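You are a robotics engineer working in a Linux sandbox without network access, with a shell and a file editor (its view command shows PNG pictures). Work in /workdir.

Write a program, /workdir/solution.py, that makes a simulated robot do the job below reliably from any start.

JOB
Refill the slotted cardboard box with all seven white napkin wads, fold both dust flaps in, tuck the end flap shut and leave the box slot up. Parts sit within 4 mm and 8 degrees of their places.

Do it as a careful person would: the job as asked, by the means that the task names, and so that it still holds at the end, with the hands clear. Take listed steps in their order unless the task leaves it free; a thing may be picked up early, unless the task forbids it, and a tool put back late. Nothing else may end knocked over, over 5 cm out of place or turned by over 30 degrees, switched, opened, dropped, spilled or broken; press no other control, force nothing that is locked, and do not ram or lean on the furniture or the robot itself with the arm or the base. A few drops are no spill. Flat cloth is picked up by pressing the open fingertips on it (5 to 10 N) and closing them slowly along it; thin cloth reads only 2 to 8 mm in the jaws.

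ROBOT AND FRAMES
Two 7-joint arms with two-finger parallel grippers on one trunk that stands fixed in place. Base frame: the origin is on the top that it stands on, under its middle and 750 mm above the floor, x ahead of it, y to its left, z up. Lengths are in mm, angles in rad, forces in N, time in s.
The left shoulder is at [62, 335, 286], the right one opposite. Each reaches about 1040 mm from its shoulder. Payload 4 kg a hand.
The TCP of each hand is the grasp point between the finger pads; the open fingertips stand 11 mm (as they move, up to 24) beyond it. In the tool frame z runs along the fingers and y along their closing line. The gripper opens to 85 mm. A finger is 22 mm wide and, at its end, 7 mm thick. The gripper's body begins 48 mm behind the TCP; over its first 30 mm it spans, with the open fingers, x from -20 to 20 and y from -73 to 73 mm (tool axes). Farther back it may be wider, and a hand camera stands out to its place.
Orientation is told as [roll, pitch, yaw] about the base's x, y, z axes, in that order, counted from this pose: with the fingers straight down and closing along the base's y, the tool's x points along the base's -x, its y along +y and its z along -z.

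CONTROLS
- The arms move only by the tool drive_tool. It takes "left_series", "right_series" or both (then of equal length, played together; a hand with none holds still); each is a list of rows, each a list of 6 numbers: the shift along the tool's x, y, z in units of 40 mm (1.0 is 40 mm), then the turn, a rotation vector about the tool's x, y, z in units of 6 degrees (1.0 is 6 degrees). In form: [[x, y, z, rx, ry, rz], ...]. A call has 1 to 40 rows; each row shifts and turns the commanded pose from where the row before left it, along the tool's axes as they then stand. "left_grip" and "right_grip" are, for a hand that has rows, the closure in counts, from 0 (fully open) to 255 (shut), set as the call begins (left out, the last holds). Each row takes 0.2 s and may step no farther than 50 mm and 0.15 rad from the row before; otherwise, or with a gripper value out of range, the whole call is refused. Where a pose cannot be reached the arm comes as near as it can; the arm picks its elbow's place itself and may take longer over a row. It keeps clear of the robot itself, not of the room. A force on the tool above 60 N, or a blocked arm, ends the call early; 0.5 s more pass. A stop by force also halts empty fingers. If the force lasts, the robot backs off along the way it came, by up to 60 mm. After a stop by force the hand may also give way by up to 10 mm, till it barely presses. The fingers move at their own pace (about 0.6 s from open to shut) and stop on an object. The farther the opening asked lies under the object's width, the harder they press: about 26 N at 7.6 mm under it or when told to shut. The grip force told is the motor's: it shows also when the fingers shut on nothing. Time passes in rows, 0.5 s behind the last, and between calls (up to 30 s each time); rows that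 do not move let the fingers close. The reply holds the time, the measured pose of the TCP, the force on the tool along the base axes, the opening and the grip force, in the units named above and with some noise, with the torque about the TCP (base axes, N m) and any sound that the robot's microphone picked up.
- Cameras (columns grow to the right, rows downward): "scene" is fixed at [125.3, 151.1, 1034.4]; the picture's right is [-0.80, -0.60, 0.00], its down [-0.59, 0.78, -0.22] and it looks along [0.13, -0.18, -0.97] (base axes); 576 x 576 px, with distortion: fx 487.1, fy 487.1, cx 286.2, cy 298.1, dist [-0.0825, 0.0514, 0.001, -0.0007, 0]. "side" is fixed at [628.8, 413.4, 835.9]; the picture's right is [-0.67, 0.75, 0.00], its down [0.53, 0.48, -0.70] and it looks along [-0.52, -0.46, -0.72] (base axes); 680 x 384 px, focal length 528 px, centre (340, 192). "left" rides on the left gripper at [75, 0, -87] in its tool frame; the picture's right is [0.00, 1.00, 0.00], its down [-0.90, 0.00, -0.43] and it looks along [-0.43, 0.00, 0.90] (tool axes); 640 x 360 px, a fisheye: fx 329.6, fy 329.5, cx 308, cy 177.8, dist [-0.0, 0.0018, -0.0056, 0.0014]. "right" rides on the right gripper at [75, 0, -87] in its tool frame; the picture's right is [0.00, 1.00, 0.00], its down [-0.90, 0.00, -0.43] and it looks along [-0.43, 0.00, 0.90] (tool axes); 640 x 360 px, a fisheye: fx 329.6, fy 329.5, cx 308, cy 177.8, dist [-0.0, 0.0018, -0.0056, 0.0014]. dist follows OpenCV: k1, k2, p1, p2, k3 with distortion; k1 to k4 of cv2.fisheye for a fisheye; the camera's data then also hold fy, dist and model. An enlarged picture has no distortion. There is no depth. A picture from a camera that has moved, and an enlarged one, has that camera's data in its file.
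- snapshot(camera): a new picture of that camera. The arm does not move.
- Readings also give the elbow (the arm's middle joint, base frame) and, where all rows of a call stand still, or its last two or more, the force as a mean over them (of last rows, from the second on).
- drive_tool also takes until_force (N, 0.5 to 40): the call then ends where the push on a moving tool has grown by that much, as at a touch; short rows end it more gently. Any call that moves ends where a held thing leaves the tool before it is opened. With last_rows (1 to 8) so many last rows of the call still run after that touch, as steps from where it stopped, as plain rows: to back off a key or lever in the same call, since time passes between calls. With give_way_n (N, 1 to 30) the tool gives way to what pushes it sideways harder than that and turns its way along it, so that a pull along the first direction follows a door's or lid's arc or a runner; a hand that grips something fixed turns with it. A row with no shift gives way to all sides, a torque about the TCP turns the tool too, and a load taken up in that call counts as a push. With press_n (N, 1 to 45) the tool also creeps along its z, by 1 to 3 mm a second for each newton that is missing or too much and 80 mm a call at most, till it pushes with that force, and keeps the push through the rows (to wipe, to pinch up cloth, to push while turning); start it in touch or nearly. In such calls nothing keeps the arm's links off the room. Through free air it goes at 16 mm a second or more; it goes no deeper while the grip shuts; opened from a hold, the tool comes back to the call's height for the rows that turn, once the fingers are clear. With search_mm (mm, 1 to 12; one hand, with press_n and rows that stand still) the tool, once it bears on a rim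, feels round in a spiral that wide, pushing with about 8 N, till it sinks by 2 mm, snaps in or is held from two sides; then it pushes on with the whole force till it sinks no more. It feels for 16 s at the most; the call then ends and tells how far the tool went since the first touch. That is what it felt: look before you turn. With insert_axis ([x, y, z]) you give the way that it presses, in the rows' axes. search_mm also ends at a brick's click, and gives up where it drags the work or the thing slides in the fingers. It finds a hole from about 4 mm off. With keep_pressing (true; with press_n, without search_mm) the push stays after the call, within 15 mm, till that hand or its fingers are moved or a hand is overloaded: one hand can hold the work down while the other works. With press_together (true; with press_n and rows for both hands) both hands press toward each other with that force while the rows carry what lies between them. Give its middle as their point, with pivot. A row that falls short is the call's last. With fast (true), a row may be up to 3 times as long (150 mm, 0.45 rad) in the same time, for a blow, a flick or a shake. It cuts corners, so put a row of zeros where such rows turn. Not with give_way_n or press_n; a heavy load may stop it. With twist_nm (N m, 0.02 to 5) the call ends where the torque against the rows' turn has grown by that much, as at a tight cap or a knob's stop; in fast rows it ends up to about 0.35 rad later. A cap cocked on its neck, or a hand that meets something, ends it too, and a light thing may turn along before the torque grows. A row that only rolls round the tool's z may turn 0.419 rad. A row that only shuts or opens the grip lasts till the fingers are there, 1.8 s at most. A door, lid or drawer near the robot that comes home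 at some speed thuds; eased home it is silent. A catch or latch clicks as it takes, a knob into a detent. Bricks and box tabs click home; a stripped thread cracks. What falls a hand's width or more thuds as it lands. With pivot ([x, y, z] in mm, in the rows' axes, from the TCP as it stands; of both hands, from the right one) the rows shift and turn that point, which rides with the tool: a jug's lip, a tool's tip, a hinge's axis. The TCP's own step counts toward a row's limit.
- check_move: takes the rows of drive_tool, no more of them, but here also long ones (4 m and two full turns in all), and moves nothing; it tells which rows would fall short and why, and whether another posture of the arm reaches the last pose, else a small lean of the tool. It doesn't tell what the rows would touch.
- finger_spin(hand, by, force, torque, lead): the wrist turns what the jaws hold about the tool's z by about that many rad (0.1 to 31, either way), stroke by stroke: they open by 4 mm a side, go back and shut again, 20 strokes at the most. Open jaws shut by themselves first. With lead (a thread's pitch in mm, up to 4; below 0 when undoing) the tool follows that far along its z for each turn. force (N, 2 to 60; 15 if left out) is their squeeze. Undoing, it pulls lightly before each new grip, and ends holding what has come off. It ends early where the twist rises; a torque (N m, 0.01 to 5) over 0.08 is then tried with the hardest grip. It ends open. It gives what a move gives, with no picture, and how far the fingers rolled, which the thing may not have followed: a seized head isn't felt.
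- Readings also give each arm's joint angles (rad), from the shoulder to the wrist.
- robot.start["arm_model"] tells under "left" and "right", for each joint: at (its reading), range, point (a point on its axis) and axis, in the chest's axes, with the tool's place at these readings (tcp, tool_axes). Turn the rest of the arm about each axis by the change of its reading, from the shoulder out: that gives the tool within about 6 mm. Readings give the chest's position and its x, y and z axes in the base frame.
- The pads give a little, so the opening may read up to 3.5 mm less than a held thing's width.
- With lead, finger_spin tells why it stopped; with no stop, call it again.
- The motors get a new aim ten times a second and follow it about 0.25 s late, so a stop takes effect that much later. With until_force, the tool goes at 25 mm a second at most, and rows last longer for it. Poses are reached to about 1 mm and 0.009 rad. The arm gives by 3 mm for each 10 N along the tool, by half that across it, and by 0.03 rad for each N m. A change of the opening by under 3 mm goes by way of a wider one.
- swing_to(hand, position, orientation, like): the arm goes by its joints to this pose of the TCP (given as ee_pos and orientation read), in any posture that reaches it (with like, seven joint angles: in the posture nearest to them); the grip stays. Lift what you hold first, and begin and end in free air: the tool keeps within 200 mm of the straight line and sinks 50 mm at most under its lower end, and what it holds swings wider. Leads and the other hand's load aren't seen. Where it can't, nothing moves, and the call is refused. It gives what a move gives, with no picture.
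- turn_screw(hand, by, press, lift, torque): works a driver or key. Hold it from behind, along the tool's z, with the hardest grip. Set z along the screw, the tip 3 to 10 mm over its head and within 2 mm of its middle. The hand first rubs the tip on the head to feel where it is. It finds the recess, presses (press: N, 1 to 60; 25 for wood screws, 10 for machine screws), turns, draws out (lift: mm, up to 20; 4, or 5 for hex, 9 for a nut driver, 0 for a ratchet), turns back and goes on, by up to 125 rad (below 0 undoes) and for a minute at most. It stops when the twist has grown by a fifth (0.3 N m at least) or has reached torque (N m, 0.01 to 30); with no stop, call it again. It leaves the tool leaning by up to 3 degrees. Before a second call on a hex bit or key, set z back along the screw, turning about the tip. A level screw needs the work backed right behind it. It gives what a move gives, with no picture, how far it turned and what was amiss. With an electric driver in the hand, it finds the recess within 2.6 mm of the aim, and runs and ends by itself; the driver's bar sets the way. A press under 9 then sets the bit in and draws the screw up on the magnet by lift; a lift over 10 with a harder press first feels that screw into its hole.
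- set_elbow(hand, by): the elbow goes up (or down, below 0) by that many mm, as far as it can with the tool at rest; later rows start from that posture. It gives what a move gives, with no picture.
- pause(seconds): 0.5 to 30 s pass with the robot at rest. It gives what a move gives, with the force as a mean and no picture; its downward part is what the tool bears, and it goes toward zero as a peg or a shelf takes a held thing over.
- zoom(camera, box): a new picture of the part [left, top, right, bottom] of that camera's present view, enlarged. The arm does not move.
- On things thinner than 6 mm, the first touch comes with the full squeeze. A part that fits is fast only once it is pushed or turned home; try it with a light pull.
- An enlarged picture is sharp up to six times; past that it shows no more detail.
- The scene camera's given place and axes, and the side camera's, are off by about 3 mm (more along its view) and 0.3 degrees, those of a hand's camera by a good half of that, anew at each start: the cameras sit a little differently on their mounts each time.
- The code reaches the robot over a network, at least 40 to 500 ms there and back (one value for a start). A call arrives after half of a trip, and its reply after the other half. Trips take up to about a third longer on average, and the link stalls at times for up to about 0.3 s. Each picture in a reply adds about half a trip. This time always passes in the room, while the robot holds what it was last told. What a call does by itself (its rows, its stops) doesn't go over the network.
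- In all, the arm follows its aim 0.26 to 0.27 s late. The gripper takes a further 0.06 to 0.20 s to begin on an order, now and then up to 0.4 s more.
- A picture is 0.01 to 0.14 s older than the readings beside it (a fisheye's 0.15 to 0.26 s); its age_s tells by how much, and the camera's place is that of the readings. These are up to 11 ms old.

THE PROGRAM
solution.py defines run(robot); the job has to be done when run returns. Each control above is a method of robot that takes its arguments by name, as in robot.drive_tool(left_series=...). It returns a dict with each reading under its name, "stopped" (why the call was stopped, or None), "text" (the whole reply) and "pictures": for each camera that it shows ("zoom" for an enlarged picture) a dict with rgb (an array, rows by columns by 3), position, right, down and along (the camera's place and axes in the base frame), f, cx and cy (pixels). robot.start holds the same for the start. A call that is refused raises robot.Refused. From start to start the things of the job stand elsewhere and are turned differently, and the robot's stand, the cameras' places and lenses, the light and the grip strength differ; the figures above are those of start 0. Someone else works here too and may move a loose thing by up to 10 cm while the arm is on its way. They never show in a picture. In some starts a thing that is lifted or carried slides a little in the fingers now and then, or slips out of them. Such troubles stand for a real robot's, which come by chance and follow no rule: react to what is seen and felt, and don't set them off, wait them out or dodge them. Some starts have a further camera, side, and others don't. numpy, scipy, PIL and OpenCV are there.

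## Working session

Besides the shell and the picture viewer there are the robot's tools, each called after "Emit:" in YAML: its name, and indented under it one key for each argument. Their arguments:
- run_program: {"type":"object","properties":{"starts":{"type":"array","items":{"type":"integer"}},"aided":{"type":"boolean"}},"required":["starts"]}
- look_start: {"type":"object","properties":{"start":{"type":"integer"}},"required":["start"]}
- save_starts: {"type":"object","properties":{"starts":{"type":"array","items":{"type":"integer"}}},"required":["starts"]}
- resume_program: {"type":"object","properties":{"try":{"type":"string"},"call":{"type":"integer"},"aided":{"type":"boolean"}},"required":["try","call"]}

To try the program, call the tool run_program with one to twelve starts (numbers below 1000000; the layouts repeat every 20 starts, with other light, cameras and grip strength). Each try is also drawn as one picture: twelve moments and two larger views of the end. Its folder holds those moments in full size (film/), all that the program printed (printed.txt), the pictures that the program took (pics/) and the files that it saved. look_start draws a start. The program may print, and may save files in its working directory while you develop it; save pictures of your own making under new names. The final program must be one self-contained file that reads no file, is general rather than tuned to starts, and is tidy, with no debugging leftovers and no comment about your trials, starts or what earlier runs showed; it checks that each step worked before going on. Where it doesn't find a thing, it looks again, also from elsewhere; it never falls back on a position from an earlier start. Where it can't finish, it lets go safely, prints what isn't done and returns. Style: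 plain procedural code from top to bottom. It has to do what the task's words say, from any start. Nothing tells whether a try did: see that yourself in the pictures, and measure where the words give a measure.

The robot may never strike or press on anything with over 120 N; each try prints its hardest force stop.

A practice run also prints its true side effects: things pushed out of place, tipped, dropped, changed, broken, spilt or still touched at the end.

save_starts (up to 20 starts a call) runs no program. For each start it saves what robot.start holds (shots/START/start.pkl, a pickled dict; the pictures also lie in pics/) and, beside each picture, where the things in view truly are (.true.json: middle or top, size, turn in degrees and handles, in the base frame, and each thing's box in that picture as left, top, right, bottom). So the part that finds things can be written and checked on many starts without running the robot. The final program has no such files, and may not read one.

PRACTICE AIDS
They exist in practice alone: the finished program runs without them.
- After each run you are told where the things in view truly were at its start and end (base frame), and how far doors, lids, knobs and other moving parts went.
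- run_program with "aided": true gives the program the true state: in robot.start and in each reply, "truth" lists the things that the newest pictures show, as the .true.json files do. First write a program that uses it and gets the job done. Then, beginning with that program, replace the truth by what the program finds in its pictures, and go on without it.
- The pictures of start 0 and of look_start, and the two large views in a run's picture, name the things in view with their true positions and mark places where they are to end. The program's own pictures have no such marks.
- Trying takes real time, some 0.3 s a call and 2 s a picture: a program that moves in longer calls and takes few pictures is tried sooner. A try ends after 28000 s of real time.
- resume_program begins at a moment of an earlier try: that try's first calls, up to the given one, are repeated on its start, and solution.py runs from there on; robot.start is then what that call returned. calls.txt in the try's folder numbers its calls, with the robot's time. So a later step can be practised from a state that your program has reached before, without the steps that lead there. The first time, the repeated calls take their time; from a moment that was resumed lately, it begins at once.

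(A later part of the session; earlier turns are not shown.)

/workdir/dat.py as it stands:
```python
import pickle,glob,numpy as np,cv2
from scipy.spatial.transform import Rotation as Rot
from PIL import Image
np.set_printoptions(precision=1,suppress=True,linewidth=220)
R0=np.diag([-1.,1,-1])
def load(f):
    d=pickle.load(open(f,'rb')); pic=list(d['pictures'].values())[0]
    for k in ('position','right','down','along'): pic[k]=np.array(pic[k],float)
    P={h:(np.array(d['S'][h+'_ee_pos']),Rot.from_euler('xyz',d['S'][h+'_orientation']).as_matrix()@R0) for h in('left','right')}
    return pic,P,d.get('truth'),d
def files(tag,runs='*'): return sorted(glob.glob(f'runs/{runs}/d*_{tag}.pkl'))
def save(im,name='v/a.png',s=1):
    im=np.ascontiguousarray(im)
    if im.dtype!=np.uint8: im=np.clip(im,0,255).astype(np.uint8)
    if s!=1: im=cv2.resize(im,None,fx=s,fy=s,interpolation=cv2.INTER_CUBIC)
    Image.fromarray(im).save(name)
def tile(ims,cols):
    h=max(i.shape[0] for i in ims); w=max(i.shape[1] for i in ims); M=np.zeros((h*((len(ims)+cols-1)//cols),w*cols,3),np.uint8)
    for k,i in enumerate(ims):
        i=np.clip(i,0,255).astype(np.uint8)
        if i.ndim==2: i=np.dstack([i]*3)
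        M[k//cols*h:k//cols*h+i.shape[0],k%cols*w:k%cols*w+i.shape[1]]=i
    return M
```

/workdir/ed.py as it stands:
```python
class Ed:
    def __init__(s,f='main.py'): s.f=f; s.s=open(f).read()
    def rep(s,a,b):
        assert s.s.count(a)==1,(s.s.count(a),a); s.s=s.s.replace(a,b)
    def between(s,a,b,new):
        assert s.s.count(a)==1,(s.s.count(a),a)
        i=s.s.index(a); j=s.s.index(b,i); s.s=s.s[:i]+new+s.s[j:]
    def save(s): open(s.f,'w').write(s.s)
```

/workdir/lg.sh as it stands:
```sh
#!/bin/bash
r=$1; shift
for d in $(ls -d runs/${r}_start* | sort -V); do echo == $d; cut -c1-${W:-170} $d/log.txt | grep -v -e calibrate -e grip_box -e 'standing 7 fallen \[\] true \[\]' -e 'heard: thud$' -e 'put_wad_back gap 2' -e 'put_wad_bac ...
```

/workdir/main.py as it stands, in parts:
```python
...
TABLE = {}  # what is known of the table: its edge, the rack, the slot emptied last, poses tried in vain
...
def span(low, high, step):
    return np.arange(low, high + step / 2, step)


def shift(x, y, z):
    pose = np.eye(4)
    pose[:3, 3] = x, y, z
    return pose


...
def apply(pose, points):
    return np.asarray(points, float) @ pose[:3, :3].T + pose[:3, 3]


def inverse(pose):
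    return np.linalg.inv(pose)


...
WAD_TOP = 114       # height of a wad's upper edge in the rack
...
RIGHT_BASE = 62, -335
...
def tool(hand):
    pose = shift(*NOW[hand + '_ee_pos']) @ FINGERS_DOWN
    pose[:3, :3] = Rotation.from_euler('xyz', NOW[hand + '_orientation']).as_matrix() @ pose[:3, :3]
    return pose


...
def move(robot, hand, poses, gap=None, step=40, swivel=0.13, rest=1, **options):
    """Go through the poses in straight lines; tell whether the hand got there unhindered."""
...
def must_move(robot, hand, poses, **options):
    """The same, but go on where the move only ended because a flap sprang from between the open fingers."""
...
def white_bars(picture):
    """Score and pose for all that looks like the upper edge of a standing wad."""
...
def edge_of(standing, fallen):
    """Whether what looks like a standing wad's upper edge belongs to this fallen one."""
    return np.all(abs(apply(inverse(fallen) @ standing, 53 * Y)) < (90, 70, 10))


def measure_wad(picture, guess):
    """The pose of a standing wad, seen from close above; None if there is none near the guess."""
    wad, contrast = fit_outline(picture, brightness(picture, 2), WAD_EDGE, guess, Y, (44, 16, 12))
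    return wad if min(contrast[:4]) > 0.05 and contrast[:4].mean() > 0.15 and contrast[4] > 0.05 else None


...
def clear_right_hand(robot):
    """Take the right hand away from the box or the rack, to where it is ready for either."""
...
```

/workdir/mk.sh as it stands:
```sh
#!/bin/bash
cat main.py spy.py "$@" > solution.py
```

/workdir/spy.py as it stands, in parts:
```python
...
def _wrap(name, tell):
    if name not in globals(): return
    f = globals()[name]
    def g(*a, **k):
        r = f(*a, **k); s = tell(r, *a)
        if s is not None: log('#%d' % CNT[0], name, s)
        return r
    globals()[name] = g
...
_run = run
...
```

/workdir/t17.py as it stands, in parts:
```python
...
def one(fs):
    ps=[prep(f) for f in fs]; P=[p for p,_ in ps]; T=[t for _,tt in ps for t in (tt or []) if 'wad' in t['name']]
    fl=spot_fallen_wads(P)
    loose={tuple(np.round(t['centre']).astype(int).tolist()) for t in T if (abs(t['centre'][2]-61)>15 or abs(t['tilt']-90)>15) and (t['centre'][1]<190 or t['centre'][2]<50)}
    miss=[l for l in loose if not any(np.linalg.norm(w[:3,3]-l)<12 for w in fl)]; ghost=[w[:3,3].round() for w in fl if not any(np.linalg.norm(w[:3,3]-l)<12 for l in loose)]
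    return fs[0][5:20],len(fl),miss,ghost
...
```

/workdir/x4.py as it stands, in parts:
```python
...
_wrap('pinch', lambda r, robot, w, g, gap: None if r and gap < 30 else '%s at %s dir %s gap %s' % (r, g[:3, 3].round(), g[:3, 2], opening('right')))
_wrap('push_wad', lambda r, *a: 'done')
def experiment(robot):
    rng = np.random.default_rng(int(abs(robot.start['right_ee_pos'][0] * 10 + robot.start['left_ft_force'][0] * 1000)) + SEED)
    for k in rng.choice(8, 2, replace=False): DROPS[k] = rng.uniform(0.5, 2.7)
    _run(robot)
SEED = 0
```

Emit:
run_program:
  starts: [36,40]
  aided: true

```text
start 36: the program ran to its end; ended at 309 s after 183 calls; force stops 0; side effects: none; picture: runs/038_start36/film.png
truly, at the start (base frame, mm): slotted cardboard box middle [180.0, 80.0, 41.0], turned 88.0 degrees; white napkin wad middle [406.0, -270.0, 61.0], turned 75.0 degrees; white napkin wad middle [366.0, -259.0, 61.0], turned 75.0 degrees; white napkin wad middle [325.0, -248.0, 61.0], turned 75.0 degrees; white napkin wad middle [285.0, -237.0, 61.0], turned 75.0 degrees; white napkin wad middle [244.0, -226.0, 61.0], turned 75.0 degrees; white napkin wad middle [204.0, -215.0, 61.0], turned 75.0 degrees; white napkin wad middle [163.0, -204.0, 61.0], turned 75.0 degrees; front dust flap middle [243.0, -28.0, 39.0], turned to 111.0 degrees (shut 0.0, open 120.0); wooden peg rack middle [285.0, -237.0, 28.0], turned 75.0 degrees; tuck tab middle [174.0, -78.0, 46.0], turned to 45.0 degrees (shut 0.0, open 80.0)
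truly, at the end (base frame, mm): slotted cardboard box middle [179.0, 83.0, 41.0], turned 88.0 degrees; white napkin wad middle [406.0, -270.0, 61.0], turned 75.0 degrees; white napkin wad middle [366.0, -259.0, 61.0], turned 75.0 degrees; white napkin wad middle [325.0, -248.0, 61.0], turned 75.0 degrees; white napkin wad middle [285.0, -237.0, 61.0], turned 75.0 degrees; white napkin wad middle [244.0, -226.0, 61.0], turned 75.0 degrees; white napkin wad middle [204.0, -215.0, 61.0], turned 75.0 degrees; white napkin wad middle [163.0, -204.0, 61.0], turned 75.0 degrees; front dust flap middle [234.0, -25.0, 39.0], turned to 81.3 degrees (shut 0.0, open 120.0); rear dust flap middle [118.0, -22.0, 39.0], turned to 81.3 degrees (shut 0.0, open 120.0); box end flap middle [175.0, -45.0, 12.0], turned to 74.9 degrees (shut 0.0, open 90.0); tuck tab middle [174.0, -84.0, 29.0], turned to 45.2 degrees (shut 0.0, open 80.0); artificial rose bunch middle [-157.0, 195.0, 129.0], turned 90.0 degrees; flower pot middle [-178.0, 172.0, 40.0], turned 102.0 degrees; wooden peg rack middle [285.0, -237.0, 28.0], turned 75.0 degrees
truly, parts that move: front dust flap turns from 0 (shut) to 120 (open) degrees: 111 at the start, 81.3 to 111 on the way, 81.3 at the end; tuck tab turns from 0 (shut) to 80 (open) degrees: 45 at the start, 45 to 45.3 on the way, 45.2 at the end; box end flap turns from 0 (shut) to 90 (open) degrees: 61.4 at the start, 61.4 to 75 on the way, 74.9 at the end; rear dust flap turns from 0 (shut) to 120 (open) degrees: 111.1 at the start, 81.3 to 111.1 on the way, 81.3 at the end

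start 40: the program ran to its end; ended at 311 s after 165 calls; force stops 0; side effects: none; picture: runs/038_start40/film.png
truly, at the start (base frame, mm): slotted cardboard box middle [180.0, 81.0, 41.0], turned 88.0 degrees; white napkin wad middle [388.0, -145.0, 61.0], turned 92.0 degrees; white napkin wad middle [346.0, -147.0, 61.0], turned 92.0 degrees; white napkin wad middle [304.0, -148.0, 61.0], turned 92.0 degrees; white napkin wad middle [262.0, -149.0, 61.0], turned 92.0 degrees; white napkin wad middle [220.0, -156.0, 61.0], turned 91.0 degrees; white napkin wad middle [178.0, -153.0, 61.0], turned 91.0 degrees; white napkin wad middle [136.0, -153.0, 61.0], turned 92.0 degrees; wooden peg rack middle [262.0, -149.0, 28.0], turned 92.0 degrees; front dust flap middle [244.0, -27.0, 39.0], turned to 111.6 degrees (shut 0.0, open 120.0); tuck tab middle [175.0, -77.0, 47.0], turned to 41.9 degrees (shut 0.0, open 80.0); box end flap middle [176.0, -43.0, 21.0], turned to 60.5 degrees (shut 0.0, open 90.0)
truly, at the end (base frame, mm): slotted cardboard box middle [181.0, 81.0, 41.0], turned 88.0 degrees; white napkin wad middle [388.0, -146.0, 61.0], turned 92.0 degrees; white napkin wad middle [346.0, -147.0, 61.0], turned 92.0 degrees; white napkin wad middle [304.0, -148.0, 61.0], turned 92.0 degrees; white napkin wad middle [262.0, -151.0, 61.0], turned 92.0 degrees; white napkin wad middle [220.0, -166.0, 61.0], turned 92.0 degrees; white napkin wad middle [178.0, -164.0, 61.0], turned 92.0 degrees; white napkin wad middle [136.0, -163.0, 61.0], turned 92.0 degrees; front dust flap middle [235.0, -26.0, 39.0], turned to 77.1 degrees (shut 0.0, open 120.0); rear dust flap middle [120.0, -23.0, 39.0], turned to 82.1 degrees (shut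 0.0, open 120.0); box end flap middle [178.0, -47.0, 12.0], turned to 74.9 degrees (shut 0.0, open 90.0); tuck tab middle [177.0, -86.0, 29.0], turned to 43.0 degrees (shut 0.0, open 80.0); wooden peg rack middle [262.0, -149.0, 28.0], turned 92.0 degrees; artificial rose bunch middle [-156.0, 195.0, 129.0], turned 90.0 degrees; flower pot middle [-178.0, 172.0, 40.0], turned 102.0 degrees
truly, parts that move: front dust flap turns from 0 (shut) to 120 (open) degrees: 111.6 at the start, 77.1 to 111.7 on the way, 77.1 at the end; tuck tab turns from 0 (shut) to 80 (open) degrees: 41.9 at the start, 33.9 to 44.2 on the way, 43 at the end; box end flap turns from 0 (shut) to 90 (open) degrees: 60.5 at the start, 60.5 to 75 on the way, 74.9 at the end; rear dust flap turns from 0 (shut) to 120 (open) degrees: 111.7 at the start, 82.1 to 111.8 on the way, 82.1 at the end
```

```bash
cd /workdir; ./lg.sh 038
```

```text
== runs/038_start36
 28 DROP 1.22 [(257, 157, 41, 80, 0)] [ 0.4  0.2 -0.1  2.4  0.   0.5  2.8]
 28 #21 track_box None
 31 #23 track_box None
 34 #25 set_fingers l [183. 140.  96.] F [-0.5 -3.  13.4] gap 68.4   
 57 HELD [-1.1  1.6 -1.5  1.9  0.7  1.4  3.1]
 94 DROP 1.95 [(292, 229, 41, 55, 0)] [-0.5  0.4 -0.8  2.3  0.5  0.6  3.1]
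 94 #60 track_box None
 98 #62 track_box None
112 #71 measure_box None [ 0.2 -0.   0.3  0.5  0.2  0. ]
131 #84 track_box moved [ 3.4 -0.   0.7] [ 0.1 -2.4 -0.1] c [-0.3 -0.5  0.2] hinge [ 0.1  0.  -0.4] gap 47.9 32.6 bo 75 fr 85 re 85 tu 45
131 HELD [-1.1  1.7 -1.7  1.9  0.8  1.6  3. ]
162 #102 experiment l [339. 298. 109.] F [-0.3  0.2 -0.7] gap 0.0  stopped in row 20 (left hand): the held thing left the tool; the commanded pose is now the measured one
170 DROP 2.38 [(285, 222, 41, 53, 0)] [-1.   0.9 -1.3  2.1  0.7  1.   3.1]
170 #105 track_box None
175 #107 track_box None
178 #109 set_fingers l [182. 150.  96.] F [-1.8  3.7 18.8] gap 68.8   
192 #117 measure_box None [ 0.2 -0.   0.2  0.5  0.   0. ]
211 HELD [-1.1  1.7 -1.7  1.9  0.8  1.5  2.9]
251 DROP 2.96 [(270, 205, 41, 53, 0)] [-1.1  1.6 -1.5  1.9  0.7  1.4  3.1]
251 #151 track_box None
257 #153 track_box None
260 #155 set_fingers l [182. 151.  96.] F [-1.8  6.9 21. ] gap 68.7   
275 #163 measure_box None [ 0.1  0.  -0.   0.4  0.1  0. ]
294 HELD [-1.1  1.7 -1.7  1.9  0.8  1.5  2.9]
309 END bo 75 fr 81 re 81 tu 45
== runs/038_start40
 30 DROP 1.45 [(266, 181, 41, 73, 0)] [ 0.3  0.2 -0.1  2.4  0.   0.5  3. ]
 30 #21 track_box None
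 34 #23 track_box None
 64 HELD [-1.1  1.6 -1.6  1.9  0.7  1.4  3.1]
 97 #57 experiment l [265. 213. 119.] F [ 0.  -0.6 -0.1] gap 0.1  stopped in row 9 (left hand): the held thing left the tool; the commanded pose is now the measured one 
102 DROP 1.73 [(218, 113, 41, 87, 0)] [ 0.2  0.2 -0.3  2.4  0.1  0.5  2.7]
102 #60 track_box None
105 #62 track_box None
109 #64 set_fingers l [184. 145.  97.] F [-1.8  0.4 18. ] gap 67.4   
112 #65 release_box l [184. 146. 114.] F [ 0.6 -0.1  0.7] gap 65.6  stopped in row 3 (left hand): the held thing left the tool; the commanded pose is now the measured one
137 HELD [-1.1  1.6 -1.5  1.9  0.7  1.4  3.1]
177 DROP 2.18 [(291, 232, 41, 53, 0)] [-0.8  0.6 -1.2  2.2  0.6  0.8  3.1]
177 #100 track_box None
181 #102 track_box None
212 HELD [-1.1  1.7 -1.7  1.9  0.8  1.6  2.9]
254 DROP 2.92 [(265, 207, 41, 52, 0)] [-1.1  1.5 -1.5  1.9  0.7  1.4  3.1]
254 #139 track_box None
260 #141 track_box None
264 #143 set_fingers l [184. 150.  96.] F [ 0.2  4.3 17.8] gap 68.9   
294 HELD [-1.1  1.7 -1.7  1.9  0.8  1.6  2.9]
310 END bo 75 fr 77 re 82 tu 43
```

```bash
cd /workdir && sed -i 's/rng.choice(8, 2, replace=False)/rng.choice(9, ND, replace=False)/; s/^SEED = 0/SEED = 1; ND = 3/' x4.py && python - <<'EOF'
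s=open('/workdir/x4.py').read()
s=s.replace("    _run(robot)\n","    _run(robot)\n")
s=s.replace("_wrap('push_wad', lambda r, *a: 'done')","_wrap('push_wad', lambda r, *a: 'done at %s' % tool('right')[:3, 3].round())")
open('/workdir/x4.py','w').write(s)
EOF
./mk.sh x4.py
```

```text
(no output)
```

Emit:
run_program:
  starts: [35,41,42,43,44,45]
  aided: true

```text
start 35: the program ran to its end; ended at 686 s after 339 calls; force stops 0; side effects: none; picture: runs/039_start35/film.png
truly, at the start (base frame, mm): slotted cardboard box middle [180.0, 80.0, 41.0], turned 88.0 degrees; white napkin wad middle [400.0, -298.0, 61.0], turned 70.0 degrees; white napkin wad middle [361.0, -283.0, 61.0], turned 70.0 degrees; white napkin wad middle [322.0, -269.0, 61.0], turned 70.0 degrees; white napkin wad middle [282.0, -254.0, 61.0], turned 70.0 degrees; white napkin wad middle [243.0, -240.0, 61.0], turned 70.0 degrees; white napkin wad middle [203.0, -225.0, 61.0], turned 70.0 degrees; white napkin wad middle [164.0, -211.0, 61.0], turned 70.0 degrees; front dust flap middle [243.0, -28.0, 39.0], turned to 111.0 degrees (shut 0.0, open 120.0); wooden peg rack middle [282.0, -254.0, 28.0], turned 70.0 degrees; tuck tab middle [174.0, -78.0, 46.0], turned to 45.0 degrees (shut 0.0, open 80.0)
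truly, at the end (base frame, mm): slotted cardboard box middle [181.0, 84.0, 41.0], turned 88.0 degrees; white napkin wad middle [184.0, 97.0, 6.0], turned -92.0 degrees; white napkin wad middle [190.0, 96.0, 15.0], turned -92.0 degrees; white napkin wad middle [189.0, 96.0, 23.0], turned -92.0 degrees; white napkin wad middle [190.0, 96.0, 31.0], turned -92.0 degrees; white napkin wad middle [189.0, 96.0, 40.0], turned -92.0 degrees; white napkin wad middle [190.0, 96.0, 48.0], turned -92.0 degrees; white napkin wad middle [189.0, 96.0, 57.0], turned 88.0 degrees; tuck tab middle [177.0, 2.0, 79.0], turned to 3.1 degrees (shut 0.0, open 80.0); box end flap middle [177.0, -7.0, 42.0], turned to -0.0 degrees (shut 0.0, open 90.0); front dust flap middle [221.0, -6.0, 39.0], turned to 1.5 degrees (shut 0.0, open 120.0); rear dust flap middle [133.0, -3.0, 39.0], turned to 1.5 degrees (shut 0.0, open 120.0); wooden peg rack middle [299.0, -261.0, 28.0], turned 70.0 degrees; artificial rose bunch middle [-157.0, 195.0, 129.0], turned 90.0 degrees; flower pot middle [-178.0, 172.0, 40.0], turned 102.0 degrees
truly, parts that move: front dust flap turns from 0 (shut) to 120 (open) degrees: 111 at the start, 0.8 to 111 on the way, 1.5 at the end; tuck tab turns from 0 (shut) to 80 (open) degrees: 45 at the start, -29.3 to 45 on the way, 3.1 at the end; box end flap turns from 0 (shut) to 90 (open) degrees: 61.4 at the start, -0 to 75 on the way, -0 at the end; rear dust flap turns from 0 (shut) to 120 (open) degrees: 111.1 at the start, 1.5 to 111.1 on the way, 1.5 at the end
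The box is filled, shut and lies slot up.

start 41: the program ran to its end; ended at 746 s after 390 calls; force stops 0; side effects: none; picture: runs/039_start41/film.png
truly, at the start (base frame, mm): slotted cardboard box middle [180.0, 80.0, 41.0], turned 88.0 degrees; white napkin wad middle [402.0, -305.0, 61.0], turned 77.0 degrees; white napkin wad middle [361.0, -295.0, 61.0], turned 77.0 degrees; white napkin wad middle [320.0, -286.0, 61.0], turned 77.0 degrees; white napkin wad middle [279.0, -276.0, 61.0], turned 77.0 degrees; white napkin wad middle [238.0, -267.0, 61.0], turned 77.0 degrees; white napkin wad middle [197.0, -257.0, 61.0], turned 77.0 degrees; white napkin wad middle [156.0, -248.0, 61.0], turned 77.0 degrees; wooden peg rack middle [279.0, -276.0, 28.0], turned 77.0 degrees; front dust flap middle [243.0, -28.0, 39.0], turned to 111.0 degrees (shut 0.0, open 120.0); tuck tab middle [174.0, -78.0, 46.0], turned to 45.0 degrees (shut 0.0, open 80.0)
truly, at the end (base frame, mm): slotted cardboard box middle [180.0, 80.0, 41.0], turned 88.0 degrees; white napkin wad middle [187.0, 93.0, 57.0], turned 88.0 degrees; white napkin wad middle [175.0, 93.0, 6.0], turned -92.0 degrees; white napkin wad middle [189.0, 93.0, 48.0], turned -92.0 degrees; white napkin wad middle [189.0, 93.0, 15.0], turned -92.0 degrees; white napkin wad middle [185.0, 93.0, 23.0], turned -92.0 degrees; white napkin wad middle [190.0, 93.0, 31.0], turned -92.0 degrees; white napkin wad middle [188.0, 93.0, 40.0], turned -92.0 degrees; tuck tab middle [178.0, -2.0, 79.0], turned to 3.1 degrees (shut 0.0, open 80.0); box end flap middle [178.0, -10.0, 42.0], turned to -0.0 degrees (shut 0.0, open 90.0); front dust flap middle [221.0, -10.0, 39.0], turned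 to 1.5 degrees (shut 0.0, open 120.0); rear dust flap middle [134.0, -7.0, 39.0], turned to 1.5 degrees (shut 0.0, open 120.0); wooden peg rack middle [281.0, -277.0, 28.0], turned 79.0 degrees; artificial rose bunch middle [-157.0, 195.0, 129.0], turned 90.0 degrees; flower pot middle [-178.0, 172.0, 40.0], turned 102.0 degrees
truly, parts that move: front dust flap turns from 0 (shut) to 120 (open) degrees: 111 at the start, -0.3 to 111 on the way, 1.5 at the end; tuck tab turns from 0 (shut) to 80 (open) degrees: 45 at the start, -22.3 to 45 on the way, 3.1 at the end; box end flap turns from 0 (shut) to 90 (open) degrees: 61.4 at the start, -0 to 75.1 on the way, -0 at the end; rear dust flap turns from 0 (shut) to 120 (open) degrees: 111.1 at the start, 1.4 to 111.1 on the way, 1.5 at the end
The box is filled, shut and lies slot up.

start 42: the program ran to its end; ended at 570 s after 304 calls; force stops 0; side effects: none; picture: runs/039_start42/film.png
truly, at the start (base frame, mm): slotted cardboard box middle [180.0, 80.0, 41.0], turned 88.0 degrees; white napkin wad middle [394.0, -223.0, 61.0], turned 86.0 degrees; white napkin wad middle [352.0, -220.0, 61.0], turned 86.0 degrees; white napkin wad middle [310.0, -217.0, 61.0], turned 86.0 degrees; white napkin wad middle [268.0, -214.0, 61.0], turned 86.0 degrees; white napkin wad middle [226.0, -211.0, 61.0], turned 86.0 degrees; white napkin wad middle [185.0, -208.0, 61.0], turned 86.0 degrees; white napkin wad middle [143.0, -205.0, 61.0], turned 86.0 degrees; wooden peg rack middle [268.0, -214.0, 28.0], turned 86.0 degrees; front dust flap middle [243.0, -28.0, 39.0], turned to 111.0 degrees (shut 0.0, open 120.0); tuck tab middle [174.0, -78.0, 46.0], turned to 45.0 degrees (shut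 0.0, open 80.0)
truly, at the end (base frame, mm): slotted cardboard box middle [181.0, 83.0, 41.0], turned 88.0 degrees; white napkin wad middle [175.0, 97.0, 6.0], turned -92.0 degrees; white napkin wad middle [173.0, 97.0, 15.0], turned -92.0 degrees; white napkin wad middle [187.0, 96.0, 23.0], turned -92.0 degrees; white napkin wad middle [177.0, 97.0, 31.0], turned -92.0 degrees; white napkin wad middle [188.0, 96.0, 40.0], turned -92.0 degrees; white napkin wad middle [191.0, 96.0, 48.0], turned -92.0 degrees; white napkin wad middle [190.0, 96.0, 57.0], turned -92.0 degrees; tuck tab middle [178.0, 1.0, 79.0], turned to 3.1 degrees (shut 0.0, open 80.0); box end flap middle [178.0, -7.0, 42.0], turned to -0.0 degrees (shut 0.0, open 90.0); front dust flap middle [222.0, -6.0, 39.0], turned to 1.5 degrees (shut 0.0, open 120.0); rear dust flap middle [134.0, -3.0, 39.0], turned to 1.5 degrees (shut 0.0, open 120.0); wooden peg rack middle [262.0, -214.0, 28.0], turned 88.0 degrees; artificial rose bunch middle [-157.0, 195.0, 129.0], turned 90.0 degrees; flower pot middle [-178.0, 172.0, 40.0], turned 102.0 degrees
truly, parts that move: front dust flap turns from 0 (shut) to 120 (open) degrees: 111 at the start, 1.5 to 111 on the way, 1.5 at the end; tuck tab turns from 0 (shut) to 80 (open) degrees: 45 at the start, -23.8 to 45 on the way, 3.1 at the end; box end flap turns from 0 (shut) to 90 (open) degrees: 61.4 at the start, -0 to 75.1 on the way, -0 at the end; rear dust flap turns from 0 (shut) to 120 (open) degrees: 111.1 at the start, 0.9 to 111.1 on the way, 1.5 at the end
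The box is filled, shut and lies slot up.

start 43: the program ran to its end; ended at 232 s after 130 calls; force stops 0; side effects: none; picture: runs/039_start43/film.png
truly, at the start (base frame, mm): slotted cardboard box middle [230.0, 80.0, 41.0], turned 88.0 degrees; white napkin wad middle [455.0, -184.0, 61.0], turned 87.0 degrees; white napkin wad middle [413.0, -181.0, 61.0], turned 87.0 degrees; white napkin wad middle [371.0, -179.0, 61.0], turned 87.0 degrees; white napkin wad middle [329.0, -177.0, 61.0], turned 87.0 degrees; white napkin wad middle [287.0, -175.0, 61.0], turned 87.0 degrees; white napkin wad middle [246.0, -173.0, 61.0], turned 87.0 degrees; white napkin wad middle [204.0, -170.0, 61.0], turned 87.0 degrees; front dust flap middle [293.0, -28.0, 39.0], turned to 111.0 degrees (shut 0.0, open 120.0); wooden peg rack middle [329.0, -177.0, 28.0], turned 87.0 degrees; tuck tab middle [224.0, -78.0, 46.0], turned to 45.0 degrees (shut 0.0, open 80.0); box end flap middle [226.0, -44.0, 20.0], turned to 61.4 degrees (shut 0.0, open 90.0)
truly, at the end (base frame, mm): slotted cardboard box middle [232.0, 82.0, 46.0], turned 88.0 degrees; white napkin wad middle [242.0, 94.0, 11.0], turned -92.0 degrees; white napkin wad middle [236.0, 94.0, 20.0], turned -92.0 degrees; white napkin wad middle [332.0, 10.0, 4.0], turned 72.0 degrees; white napkin wad middle [331.0, -177.0, 61.0], turned 88.0 degrees; white napkin wad middle [289.0, -175.0, 61.0], turned 87.0 degrees; white napkin wad middle [247.0, -173.0, 61.0], turned 87.0 degrees; white napkin wad middle [205.0, -171.0, 61.0], turned 87.0 degrees; front dust flap middle [293.0, -27.0, 49.0], turned to 105.5 degrees (shut 0.0, open 120.0); rear dust flap middle [162.0, -22.0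, 42.0], turned to 105.5 degrees (shut 0.0, open 120.0); box end flap middle [228.0, -44.0, 24.0], turned to 66.7 degrees (shut 0.0, open 90.0); tuck tab middle [226.0, -81.0, 47.0], turned to 44.9 degrees (shut 0.0, open 80.0); wooden peg rack middle [331.0, -177.0, 28.0], turned 87.0 degrees; artificial rose bunch middle [-107.0, 195.0, 129.0], turned 90.0 degrees; flower pot middle [-128.0, 172.0, 40.0], turned 102.0 degrees
truly, parts that move: front dust flap turns from 0 (shut) to 120 (open) degrees: 111 at the start, 105.5 to 111 on the way, 105.5 at the end; tuck tab turns from 0 (shut) to 80 (open) degrees: 45 at the start, 44.9 to 45 on the way, 44.9 at the end; box end flap turns from 0 (shut) to 90 (open) degrees: 61.4 at the start, 61.4 to 66.7 on the way, 66.7 at the end; rear dust flap turns from 0 (shut) to 120 (open) degrees: 111.1 at the start, 105.5 to 111.1 on the way, 105.5 at the end
Stopped: the right arm did not get where it was sent. Not done: filling the box, folding the dust flaps, tucking the end flap, leaving the box slot up.

start 44: the program ran to its end; ended at 509 s after 291 calls; force stops 0; side effects: none; picture: runs/039_start44/film.png
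truly, at the start (base frame, mm): slotted cardboard box middle [180.0, 80.0, 41.0], turned 88.0 degrees; white napkin wad middle [399.0, -204.0, 61.0], turned 89.0 degrees; white napkin wad middle [357.0, -203.0, 61.0], turned 89.0 degrees; white napkin wad middle [315.0, -203.0, 61.0], turned 89.0 degrees; white napkin wad middle [273.0, -202.0, 61.0], turned 89.0 degrees; white napkin wad middle [231.0, -201.0, 61.0], turned 89.0 degrees; white napkin wad middle [189.0, -201.0, 61.0], turned 89.0 degrees; white napkin wad middle [147.0, -200.0, 61.0], turned 89.0 degrees; wooden peg rack middle [273.0, -202.0, 28.0], turned 89.0 degrees; tuck tab middle [174.0, -79.0, 46.0], turned to 45.0 degrees (shut 0.0, open 80.0); front dust flap middle [243.0, -28.0, 39.0], turned to 111.0 degrees (shut 0.0, open 120.0); box end flap middle [175.0, -44.0, 20.0], turned to 61.4 degrees (shut 0.0, open 90.0)
truly, at the end (base frame, mm): slotted cardboard box middle [181.0, 83.0, 41.0], turned 88.0 degrees; white napkin wad middle [190.0, 95.0, 23.0], turned -92.0 degrees; white napkin wad middle [190.0, 95.0, 6.0], turned -92.0 degrees; white napkin wad middle [172.0, 96.0, 15.0], turned -92.0 degrees; white napkin wad middle [189.0, 95.0, 31.0], turned -92.0 degrees; white napkin wad middle [188.0, 95.0, 40.0], turned -92.0 degrees; white napkin wad middle [174.0, 96.0, 48.0], turned -92.0 degrees; white napkin wad middle [188.0, 95.0, 57.0], turned -92.0 degrees; tuck tab middle [177.0, 1.0, 79.0], turned to 3.1 degrees (shut 0.0, open 80.0); box end flap middle [177.0, -8.0, 42.0], turned to -0.0 degrees (shut 0.0, open 90.0); front dust flap middle [220.0, -7.0, 39.0], turned to 1.5 degrees (shut 0.0, open 120.0); rear dust flap middle [133.0, -4.0, 39.0], turned to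 1.5 degrees (shut 0.0, open 120.0); wooden peg rack middle [296.0, -202.0, 28.0], turned 91.0 degrees; artificial rose bunch middle [-156.0, 195.0, 129.0], turned 90.0 degrees; flower pot middle [-178.0, 172.0, 40.0], turned 102.0 degrees
truly, parts that move: tuck tab turns from 0 (shut) to 80 (open) degrees: 45 at the start, -24 to 45 on the way, 3.1 at the end; front dust flap turns from 0 (shut) to 120 (open) degrees: 111 at the start, 0.4 to 111 on the way, 1.5 at the end; box end flap turns from 0 (shut) to 90 (open) degrees: 61.4 at the start, -0 to 75 on the way, -0 at the end; rear dust flap turns from 0 (shut) to 120 (open) degrees: 111.1 at the start, 1.5 to 111.1 on the way, 1.5 at the end
The box is filled, shut and lies slot up.

start 45: the program ran to its end; ended at 862 s after 446 calls; force stops 0; side effects: none; picture: runs/039_start45/film.png
truly, at the start (base frame, mm): slotted cardboard box middle [180.0, 80.0, 41.0], turned 88.0 degrees; white napkin wad middle [416.0, -255.0, 61.0], turned 89.0 degrees; white napkin wad middle [374.0, -255.0, 61.0], turned 89.0 degrees; white napkin wad middle [332.0, -255.0, 61.0], turned 89.0 degrees; white napkin wad middle [290.0, -254.0, 61.0], turned 89.0 degrees; white napkin wad middle [248.0, -254.0, 61.0], turned 89.0 degrees; white napkin wad middle [206.0, -253.0, 61.0], turned 89.0 degrees; white napkin wad middle [164.0, -253.0, 61.0], turned 89.0 degrees; front dust flap middle [243.0, -28.0, 39.0], turned to 111.0 degrees (shut 0.0, open 120.0)
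truly, at the end (base frame, mm): slotted cardboard box middle [181.0, 82.0, 41.0], turned 88.0 degrees; white napkin wad middle [178.0, 95.0, 6.0], turned -92.0 degrees; white napkin wad middle [189.0, 95.0, 15.0], turned -92.0 degrees; white napkin wad middle [187.0, 95.0, 57.0], turned -92.0 degrees; white napkin wad middle [177.0, 95.0, 48.0], turned 88.0 degrees; white napkin wad middle [191.0, 95.0, 23.0], turned -92.0 degrees; white napkin wad middle [189.0, 95.0, 31.0], turned -92.0 degrees; white napkin wad middle [187.0, 95.0, 40.0], turned -92.0 degrees; tuck tab middle [178.0, 0.0, 79.0], turned to 3.1 degrees (shut 0.0, open 80.0); box end flap middle [178.0, -8.0, 42.0], turned to -0.0 degrees (shut 0.0, open 90.0); front dust flap middle [222.0, -8.0, 39.0], turned to 1.5 degrees (shut 0.0, open 120.0); rear dust flap middle [135.0, -4.0, 39.0], turned to 1.5 degrees (shut 0.0, open 120.0); wooden peg rack middle [309.0, -256.0, 28.0], turned 90.0 degrees; artificial rose bunch middle [-156.0, 195.0, 129.0], turned 90.0 degrees; flower pot middle [-178.0, 172.0, 40.0], turned 102.0 degrees
truly, parts that move: front dust flap turns from 0 (shut) to 120 (open) degrees: 111 at the start, -5.1 to 111 on the way, 1.5 at the end; box end flap turns from 0 (shut) to 90 (open) degrees: 61.4 at the start, -0 to 75 on the way, -0 at the end; tuck tab turns from 0 (shut) to 80 (open) degrees: 45 at the start, -26.9 to 45 on the way, 3.1 at the end; rear dust flap turns from 0 (shut) to 120 (open) degrees: 111.1 at the start, 1.5 to 111.1 on the way, 1.5 at the end
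solution.py:485: RuntimeWarning: divide by zero encountered in divide
  hits = start + (through - start) * (4 * np.sign(start[:, 2:]) - start[:, 2:]) / (through - start)[:, 2:]
solution.py:485: RuntimeWarning: invalid value encountered in divide
  hits = start + (through - start) * (4 * np.sign(start[:, 2:]) - start[:, 2:]) / (through - start)[:, 2:]
The box is filled, shut and lies slot up.
```

```bash
cd /workdir; ./lg.sh 039
```

```text
== runs/039_start35
190 DROPPED 3 0.64
209 #120 survey standing 4 fallen [] true []
229 DROPPED 4 1.65
251 #149 survey standing 3 fallen [[305.0, -170.0, 75.0]] true [(303, -170, 74, -167, 65)]
280 #157 pinch True at [ 301. -224.  138.] dir [-0.3  0.9 -0.4] gap 8.3
292 GRIP 5 [63.7 53.4] 18
306 #167 measure_held_wad off [-4.6  3.7] -3.5 err [-1.7 -1.5 -0.3] yaw 0.2 776654062130202
340 #190 survey standing 3 fallen [] true []
434 DROPPED 8 1.33
456 #255 survey standing 0 fallen [[311.0, -43.0, 4.0]] true [(309, -44, 4, -174, 180)]
483 #260 push_wad done at [405. -64. 271.]
504 #276 survey standing 0 fallen [[491.0, -101.0, 4.0]] true [(489, -101, 4, 160, 180)]
546 #287 set_fingers r [ 531. -157.   11.] F [-0.5 -1.4  7.6] gap 32.2   
552 #288 pinch True at [ 531. -159.    6.] dir [-0.2  0.8 -0.6] gap 8.2
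635 #320 end_flap_angle 47.0 bo 46 fr 17 re 17 tu 45
649 #325 push_tab_in r [255. 189. 214.] F [0.9 0.7 0.1] gap 20.7  stopped in row 6 (right hand): the held thing left the tool; the commanded pose is now the measured one 
661 #330 seam_width 7.5 bo -0 fr 2 re 2 tu 3
685 PRINT The box is filled, shut and lies slot up.
685 END bo -0 fr 2 re 2 tu 3 0.9 2.0 3.0 3.0 3.0 4.0 5.0 6.0 6.0 7.0
== runs/039_start41
 75 DROPPED 0 0.71
112 DROPPED 1 1.33
132 #92 survey standing 6 fallen [[371.0, -147.0, 10.0]] true [(371, -144, 8, 76, 3)]
137 #94 measure_wad [ 361. -299.] err [ 3.4  0.  -0. ] yaw -0.5 [ 8.3 11.6  6.9  5.1  1.3  7.8]
149 DROPPED 2 0.75
168 #120 survey standing 6 fallen [[371.0, -146.0, 10.0]] true [(371, -143, 8, 76, 3), (362, -295, 65, 77, 90)]
174 #122 measure_wad [ 360. -301.] err [5.9 4.  0.3] yaw -0.8 [ 7.2 10.3  6.8  4.8  0.9  8.3]
175 #124 pinch r [ 372. -243.  103.] F [ 0.9 -0.5  1.1] gap 24.1  stopped in row 12 (right hand): the force on the tool changed by as much as was asked; the commanded pos
211 #140 measure_wad None [ 6.6 11.3  7.1  5.3  0.   8.1]
230 #151 measure_held_wad off [-1.6  2.8] -3.7 err [-1.  -0.8  0.2] yaw 0.5 999886085050504
269 #171 measure_held_wad off [ 6.2 -4.3] 3.7 err [-0.8 -0.5  0.2] yaw 0.7 798888706060504
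309 #191 measure_held_wad off [-1.8  3.1] -3.7 err [-0.7 -0.7  0.1] yaw 0.5 999986094050404
380 #232 survey standing 1 fallen [[371.0, -145.0, 10.0]] true [(371, -142, 8, 77, 3)]
385 #234 measure_wad [ 322. -289.] err [4.1 0.  0.3] yaw -0.5 [ 7.1 11.6  7.   5.9  0.7  7.8]
434 #264 survey standing 0 fallen [[371.0, -145.0, 10.0]] true [(371, -142, 8, 77, 3)]
457 #268 push_wad done at [ 419. -154.  270.]
483 #285 survey standing 0 fallen [[487.0, -163.0, 8.0]] true [(487, -161, 6, 79, 7)]
512 #292 pinch r [ 519. -241.    8.] F [ 0.9  1.6 -0.4] gap 42.5  stopped in row 11 (right hand): the force on the tool changed by as much as was asked; the commanded pos
520 #294 pinch False at [ 514. -232.    5.] dir [-0.3  0.9 -0.3] gap 42.5
547 #311 survey standing 0 fallen [[487.0, -163.0, 7.0]] true [(487, -161, 6, 79, 7)]
564 #315 push_wad done at [ 497. -222.  271.]
580 #330 survey standing 0 fallen [[494.0, -134.0, 5.0]] true [(494, -131, 4, 77, 0)]
611 #338 set_fingers r [ 519. -201.   11.] F [-0.1  0.3  7.3] gap 17.9   
616 #339 pinch True at [ 519. -203.    7.] dir [-0.3  0.9 -0.3] gap 8.6
629 GRIP 9 [62. 40.] 60
698 #372 end_flap_angle 46.0 bo 45 fr 17 re 17 tu 45
722 #381 seam_width 7.5 bo -0 fr 2 re 2 tu 3
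746 PRINT The box is filled, shut and lies slot up.
746 END bo -0 fr 2 re 2 tu 3 - - - 1.2 2.1 3.1 4.1 5.1 6.1 7.1
== runs/039_start42
 76 DROPPED 0 0.63
 79 #48 put_wad_back gap 19.9
111 DROPPED 1 0.72
149 DROPPED 2 1.71
170 #122 survey standing 6 fallen [[363.0, -123.0, 70.0]] true [(364, -123, 70, -100, 67)]
199 #130 pinch True at [ 398. -154.  127.] dir [-0.4  0.4 -0.8] gap 8.6
209 GRIP 3 [62. 40.] 60
259 #163 survey standing 6 fallen [] true []
522 #286 end_flap_angle 45.0 bo 44 fr 16 re 16 tu 45
546 #295 seam_width 7.0 bo -0 fr 2 re 2 tu 3
570 PRINT The box is filled, shut and lies slot up.
570 END bo -0 fr 2 re 2 tu 3 - - - 0.8 1.8 2.9 3.8 4.9 5.9 6.8
== runs/039_start43
 27 #19 track_box moved [ -8.   -4.8 -19. ] [-0.2  5.4 -1.4] c [-0.4  0.2 -0.1] hinge [ 0.8  0.1 -0.1] gap 49.0 26.1 bo 64 fr 108 re 108 tu 45
 92 #50 track_box moved [0.2 1.5 0.3] [ 0.2 -0.1  0.5] c [-0.4 -0.7  0.1] hinge [ 0.2 -0.2  0.2] gap 49.0 25.3 bo 65 fr 107 re 107 tu 45
135 #72 measure_held_wad off [-2.6  2.1] -4.0 err [-0.5 -0.2  0.1] yaw 0.9 787654163533202
170 DROPPED 2 1.95
191 #110 survey standing 5 fallen [[334.0, 8.0, 5.0]] true [(332, 10, 4, 72, 180)]
199 #113 measure_wad [370. -15.] err [ 12.  -57.  -43.7] yaw 0.8 [ 1.1  2.1  1.4  9.2 10.7 -0.1]
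201 #115 measure_wad [373. -15.] err [ 10.3 -57.  -46.4] yaw 0.7 [ 0.7  2.1  1.9 10.3 11.1 -0.5]
208 #120 pinch r [398.  64. 197.] F [ 0.  -0.1  0.4] gap 23.9 [ 1.   1.1  0.2  0.6 -3.1 -2.1  0.4]  right hand out of reach, approached as far as the arm can: row 7 (row 
211 PRINT Stopped: the right arm did not get where it was sent. Not done: filling the box, folding the dust flaps, tucking the end flap, leaving the box slot up.
211 FAILED ['fill_box', 'take_wad', 'pinch', 'must_move']
232 END bo 67 fr 106 re 106 tu 45 0.9 2.0 2.0
== runs/039_start44
 81 DROPPED 0 0.74
 99 #68 survey standing 7 fallen [] true [(398, -178, 85, 83, 89)]
104 #70 measure_wad None [ 5.9  9.2  0.   0.6  9.1 -0. ]
106 #74 pinch r [ 364. -143.  109.] F [ 0.3 -0.1  1.3] gap 24.2  stopped in row 12 (right hand): the force on the tool changed by as much as was asked; the commanded pose
187 DROPPED 3 0.99
204 #134 survey standing 5 fallen [] true [(407, -177, 85, 83, 90)]
210 #136 measure_wad [ 410. -165.] err [-12.5  24.   -1.5] yaw 0.0 [ 4.5  9.5  0.8  3.5  8.7 -0. ]
211 #138 measure_wad [ 410. -165.] err [-12.5  24.   -1.8] yaw -0.2 [ 4.1  9.1  1.   4.3  8.5 -0. ]
228 #147 measure_held_wad off [-10.1  27.4] -21.7 err [ 0.7 -1.8  0.2] yaw 0.1 530000040404101
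249 #158 measure_wad [ 286. -197.] err [ 0.2  0.  -2.3] yaw -1.0 [5.3 9.  5.6 3.6 5.2 1.3]
261 DROPPED 5 0.77
279 #186 survey standing 4 fallen [] true []
461 #273 end_flap_angle 44.0 bo 44 fr 16 re 16 tu 45
485 #282 seam_width 7.0 bo -0 fr 2 re 2 tu 3
509 PRINT The box is filled, shut and lies slot up.
509 END bo -0 fr 2 re 2 tu 3 - 0.9 2.0 1.9 2.9 2.9 3.9 5.0 5.9 6.9
== runs/039_start45
 76 #47 measure_held_wad off [ 2.2 -5.6] 3.7 err [-0.   0.7  0.1] yaw 0.7 577776403030202
141 #82 put_wad_in r [250.  10. 382.] F [-2.8  2.2 -0.9] gap 0.2  stopped in row 22 (right hand): the held thing left the tool; the commanded pose is now the measured one
168 #101 survey standing 4 fallen [[318.0, -40.0, 6.0]] true [(317, -38, 4, -142, 0)]
190 DROPPED 3 1.98
211 #130 survey standing 3 fallen [[398.0, -79.0, 12.0], [318.0, -41.0, 6.0]] true [(317, -38, 4, -142, 0), (396, -77, 10, 51, 175)]
265 DROPPED 5 0.68
283 #176 survey standing 2 fallen [[398.0, -79.0, 12.0], [318.0, -40.0, 6.0]] true [(317, -38, 4, -142, 0), (396, -77, 10, 51, 175)]
344 DROPPED 7 0.65
363 #224 survey standing 1 fallen [[398.0, -79.0, 12.0], [318.0, -40.0, 5.0]] true [(317, -38, 4, -142, 0), (396, -77, 10, 51, 175)]
385 #235 measure_held_wad off [ 4.6 -5.2] 4.2 err [-0.1 -0.3  0.5] yaw 0.1 678876404030302
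425 #260 survey standing 0 fallen [[399.0, -79.0, 12.0], [318.0, -40.0, 4.0]] true [(317, -38, 4, -142, 0), (396, -77, 10, 51, 175)]
445 #264 push_wad done at [ 418. -103.  269.]
466 #280 survey standing 0 fallen [[452.0, -91.0, 7.0], [318.0, -40.0, 6.0]] true [(317, -38, 4, -142, 0), (450, -89, 4, 78, 180)]
486 #284 push_wad done at [430. -87. 267.]
505 #300 survey standing 0 fallen [[364.0, -85.0, 6.0], [222.0, -41.0, 6.0]] true [(220, -39, 4, -134, 0), (362, -82, 4, 89, 180)]
527 #304 push_wad done at [ 416. -106.  270.]
547 #320 survey standing 0 fallen [[486.0, -81.0, 7.0], [222.0, -41.0, 6.0]] true [(220, -39, 4, -134, 0), (484, -79, 4, 90, 180)]
584 #329 pinch True at [ 527. -143.    8.] dir [-0.5  0.8 -0.3] gap 8.4
596 GRIP 9 [62. 40.] 60
607 #339 measure_held_wad off [ -1.6 -10.8] 4.5 err [-0.3  0.1 -0.1] yaw 1.2 467876504040403
643 #363 survey standing 0 fallen [[221.0, -41.0, 5.0]] true [(220, -39, 4, -134, 0)]
672 #368 push_wad done at [417. -73. 272.]
692 #384 survey standing 0 fallen [[487.0, -70.0, 7.0]] true [(485, -67, 4, -90, 0)]
729 #393 pinch True at [ 533. -142.    8.] dir [-0.5  0.8 -0.3] gap 8.0
742 GRIP 10 [72.4 46. ] 60
813 #427 end_flap_angle 44.0 bo 44 fr 16 re 16 tu 45
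827 #432 push_tab_in r [256. 193. 218.] F [0.7 1.4 1. ] gap 20.3  stopped in row 6 (right hand): the held thing left the tool; the commanded pose is now the measured one 
838 #437 seam_width 7.5 bo -0 fr 2 re 2 tu 3
862 PRINT The box is filled, shut and lies slot up.
862 END bo -0 fr 2 re 2 tu 3 1.0 2.0 2.0 2.0 3.0 3.1 4.0 4.0 5.0 6.0 7.0
```

```bash
cd /workdir && cat t14.py t17.py t6.py; cat > /tmp/e1.py <<'EOF'
import sys; sys.path.insert(0,'/workdir')
from ed import Ed
e=Ed()
e.between('def spot_standing_wads(pictures):', 'def measure_wad(', '''def mimics(fallen, standing, picture):
    """Whether the line of sight to what looks like a standing wad's upper edge meets this fallen wad."""
    edge, eye = apply(standing, 53 * Y), picture['position']
    sight = edge + np.outer(span(-20, WAD_TOP, 4), edge - eye) / (eye[2] - WAD_TOP)
    return np.all(abs(apply(inverse(fallen), sight)) < (90, 70, 10), axis=1).any()


def same_wad(one, other):
    along, _, across = abs(apply(inverse(other), one[:3, 3]))
    return along < 140 and across < 25


def spot_standing_wads(pictures, fallen):
    """The poses of the wads that stand in the rack; the farthest first."""
    bars = [(score, wad) for picture in pictures for score, wad in white_bars(picture)
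            if not any(mimics(other, wad, picture) for other in fallen)]
    wads = []
    for _, wad in sorted(bars, key=lambda bar: -bar[0]):
        x, y = wad[:2, 3]
        on_table = 20 < x < TABLE['edge'] + 30 and -480 < y < 0 and np.hypot(*wad[:2, 3] - RIGHT_BASE) > 90
        if on_table and not any(same_wad(wad, other) for other in wads):
            wads.append(wad)
    return sorted(wads, key=lambda wad: -wad[0, 3])


''')
e.rep("    return [wad for wad in spot_standing_wads(pictures) if not any(edge_of(wad, other) for other in fallen)], fallen",
      "    return spot_standing_wads(pictures, fallen), fallen")
e.rep("""np.zeros(6), loss='cauchy',
                               max_nfev=30).x)""", """np.zeros(6), loss='cauchy',
                               bounds=(-80, 80), max_nfev=30).x)""")
e.rep("""    must_move(robot, 'right', [tool('right') @ shift(0, 0, -40), up @ out @ shift(0, 0, -52)], step=20)
    return False
""", """    if not move(robot, 'right', [tool('right') @ shift(0, 0, -40), up @ out @ shift(0, 0, -52)], step=20):
        clear_right_hand(robot)
    return False
""")
e.save()
EOF
python /tmp/e1.py
```

```text
from t6 import *
import sys,itertools
def surveys(run,n=7):
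    fs=sorted(glob.glob(run+'/d*survey_right.pkl')); return [fs[i:i+n] for i in range(0,len(fs),n)]
if __name__=='__main__':
  for s,k in ((0,1),(3,1),(3,7)):
    ps=[prep(f) for f in surveys('runs/033_start%d'%s)[k]]; P=[p for p,_ in ps]
    seen = [(picture, spot_flowers(picture)) for picture in P]
    sights = np.array([(picture['position'], spot) for picture, spots in seen for spot in spots])
    for picture,spots in seen:
        for g in flower_corners(picture,spots):
            w,c=fit_flowers(g,sights); print(s,k,len(spots),w[:3,3],'lean %.0f'%np.degrees(np.arccos(abs(w[2,1]))),c)
    save(tile([p['rgb'] for p in P],3),'v/s%d_%d.png'%(s,k),0.7)
from t14 import *
from multiprocessing import Pool
def one(fs):
    ps=[prep(f) for f in fs]; P=[p for p,_ in ps]; T=[t for _,tt in ps for t in (tt or []) if 'wad' in t['name']]
    fl=spot_fallen_wads(P)
    loose={tuple(np.round(t['centre']).astype(int).tolist()) for t in T if (abs(t['centre'][2]-61)>15 or abs(t['tilt']-90)>15) and (t['centre'][1]<190 or t['centre'][2]<50)}
    miss=[l for l in loose if not any(np.linalg.norm(w[:3,3]-l)<12 for w in fl)]; ghost=[w[:3,3].round() for w in fl if not any(np.linalg.norm(w[:3,3]-l)<12 for l in loose)]
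    return fs[0][5:20],len(fl),miss,ghost
if __name__=='__main__':
    S=[s for r in sorted(glob.glob('runs/035_*')) for s in surveys(r,7)]+[s for r in sorted(glob.glob('runs/033_*'))+['runs/030_start2'] for s in surveys(r,6)]
    for o in Pool(2).map(one,S):
        if o[2] or o[3]: print(*o)
from dat import load,files,save,tile,glob,np
import main,time
from main import *
def prep(f):
    pic,P,T,d=load(f); NOW.update(d['S']); BOX.update(d.get('BOX',{})); MOUNT.clear(); MOUNT.update(d.get('MOUNT',{}))
    cam=f[:-4].split('_')[-1]
    if cam in MOUNT: pic['position']=pic['position']+tool(cam)[:3,:3]@MOUNT[cam]
    return pic,T
def waderr(w,T):
    t=min([t for t in T if 'wad' in t['name']],key=lambda t:np.linalg.norm(t['centre']-w[:3,3])); return apply(inverse(w),t['centre'])
if __name__=='__main__':
  for s in (0,3):
    for f in sorted(glob.glob('runs/016_start%d/d*_experiment_left.pkl'%s))[:6]:
        pic,T=prep(f); box=tool('left')@BOX['in hand']; t=time.time()
        kin=tool('right')@inverse(WAD_GRIP)
        image = cv2.GaussianBlur(pic['rgb'][..., 0].astype('f4'), (0, 0), 0.6) / 120
        for g in (box@SHOWN,):
            w,c=fit_outline(pic,image,WAD_FACE,g,Z,44,20); D=inverse(kin)@w
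            print(f[-28:-20],'shown',(inverse(box@SHOWN)@kin)[:2,3],'vs kin',D[:3,3],'%.1f'%np.degrees(D[1,0]),'truth',waderr(w,T),c*10,'%.2f'%(time.time()-t))
```

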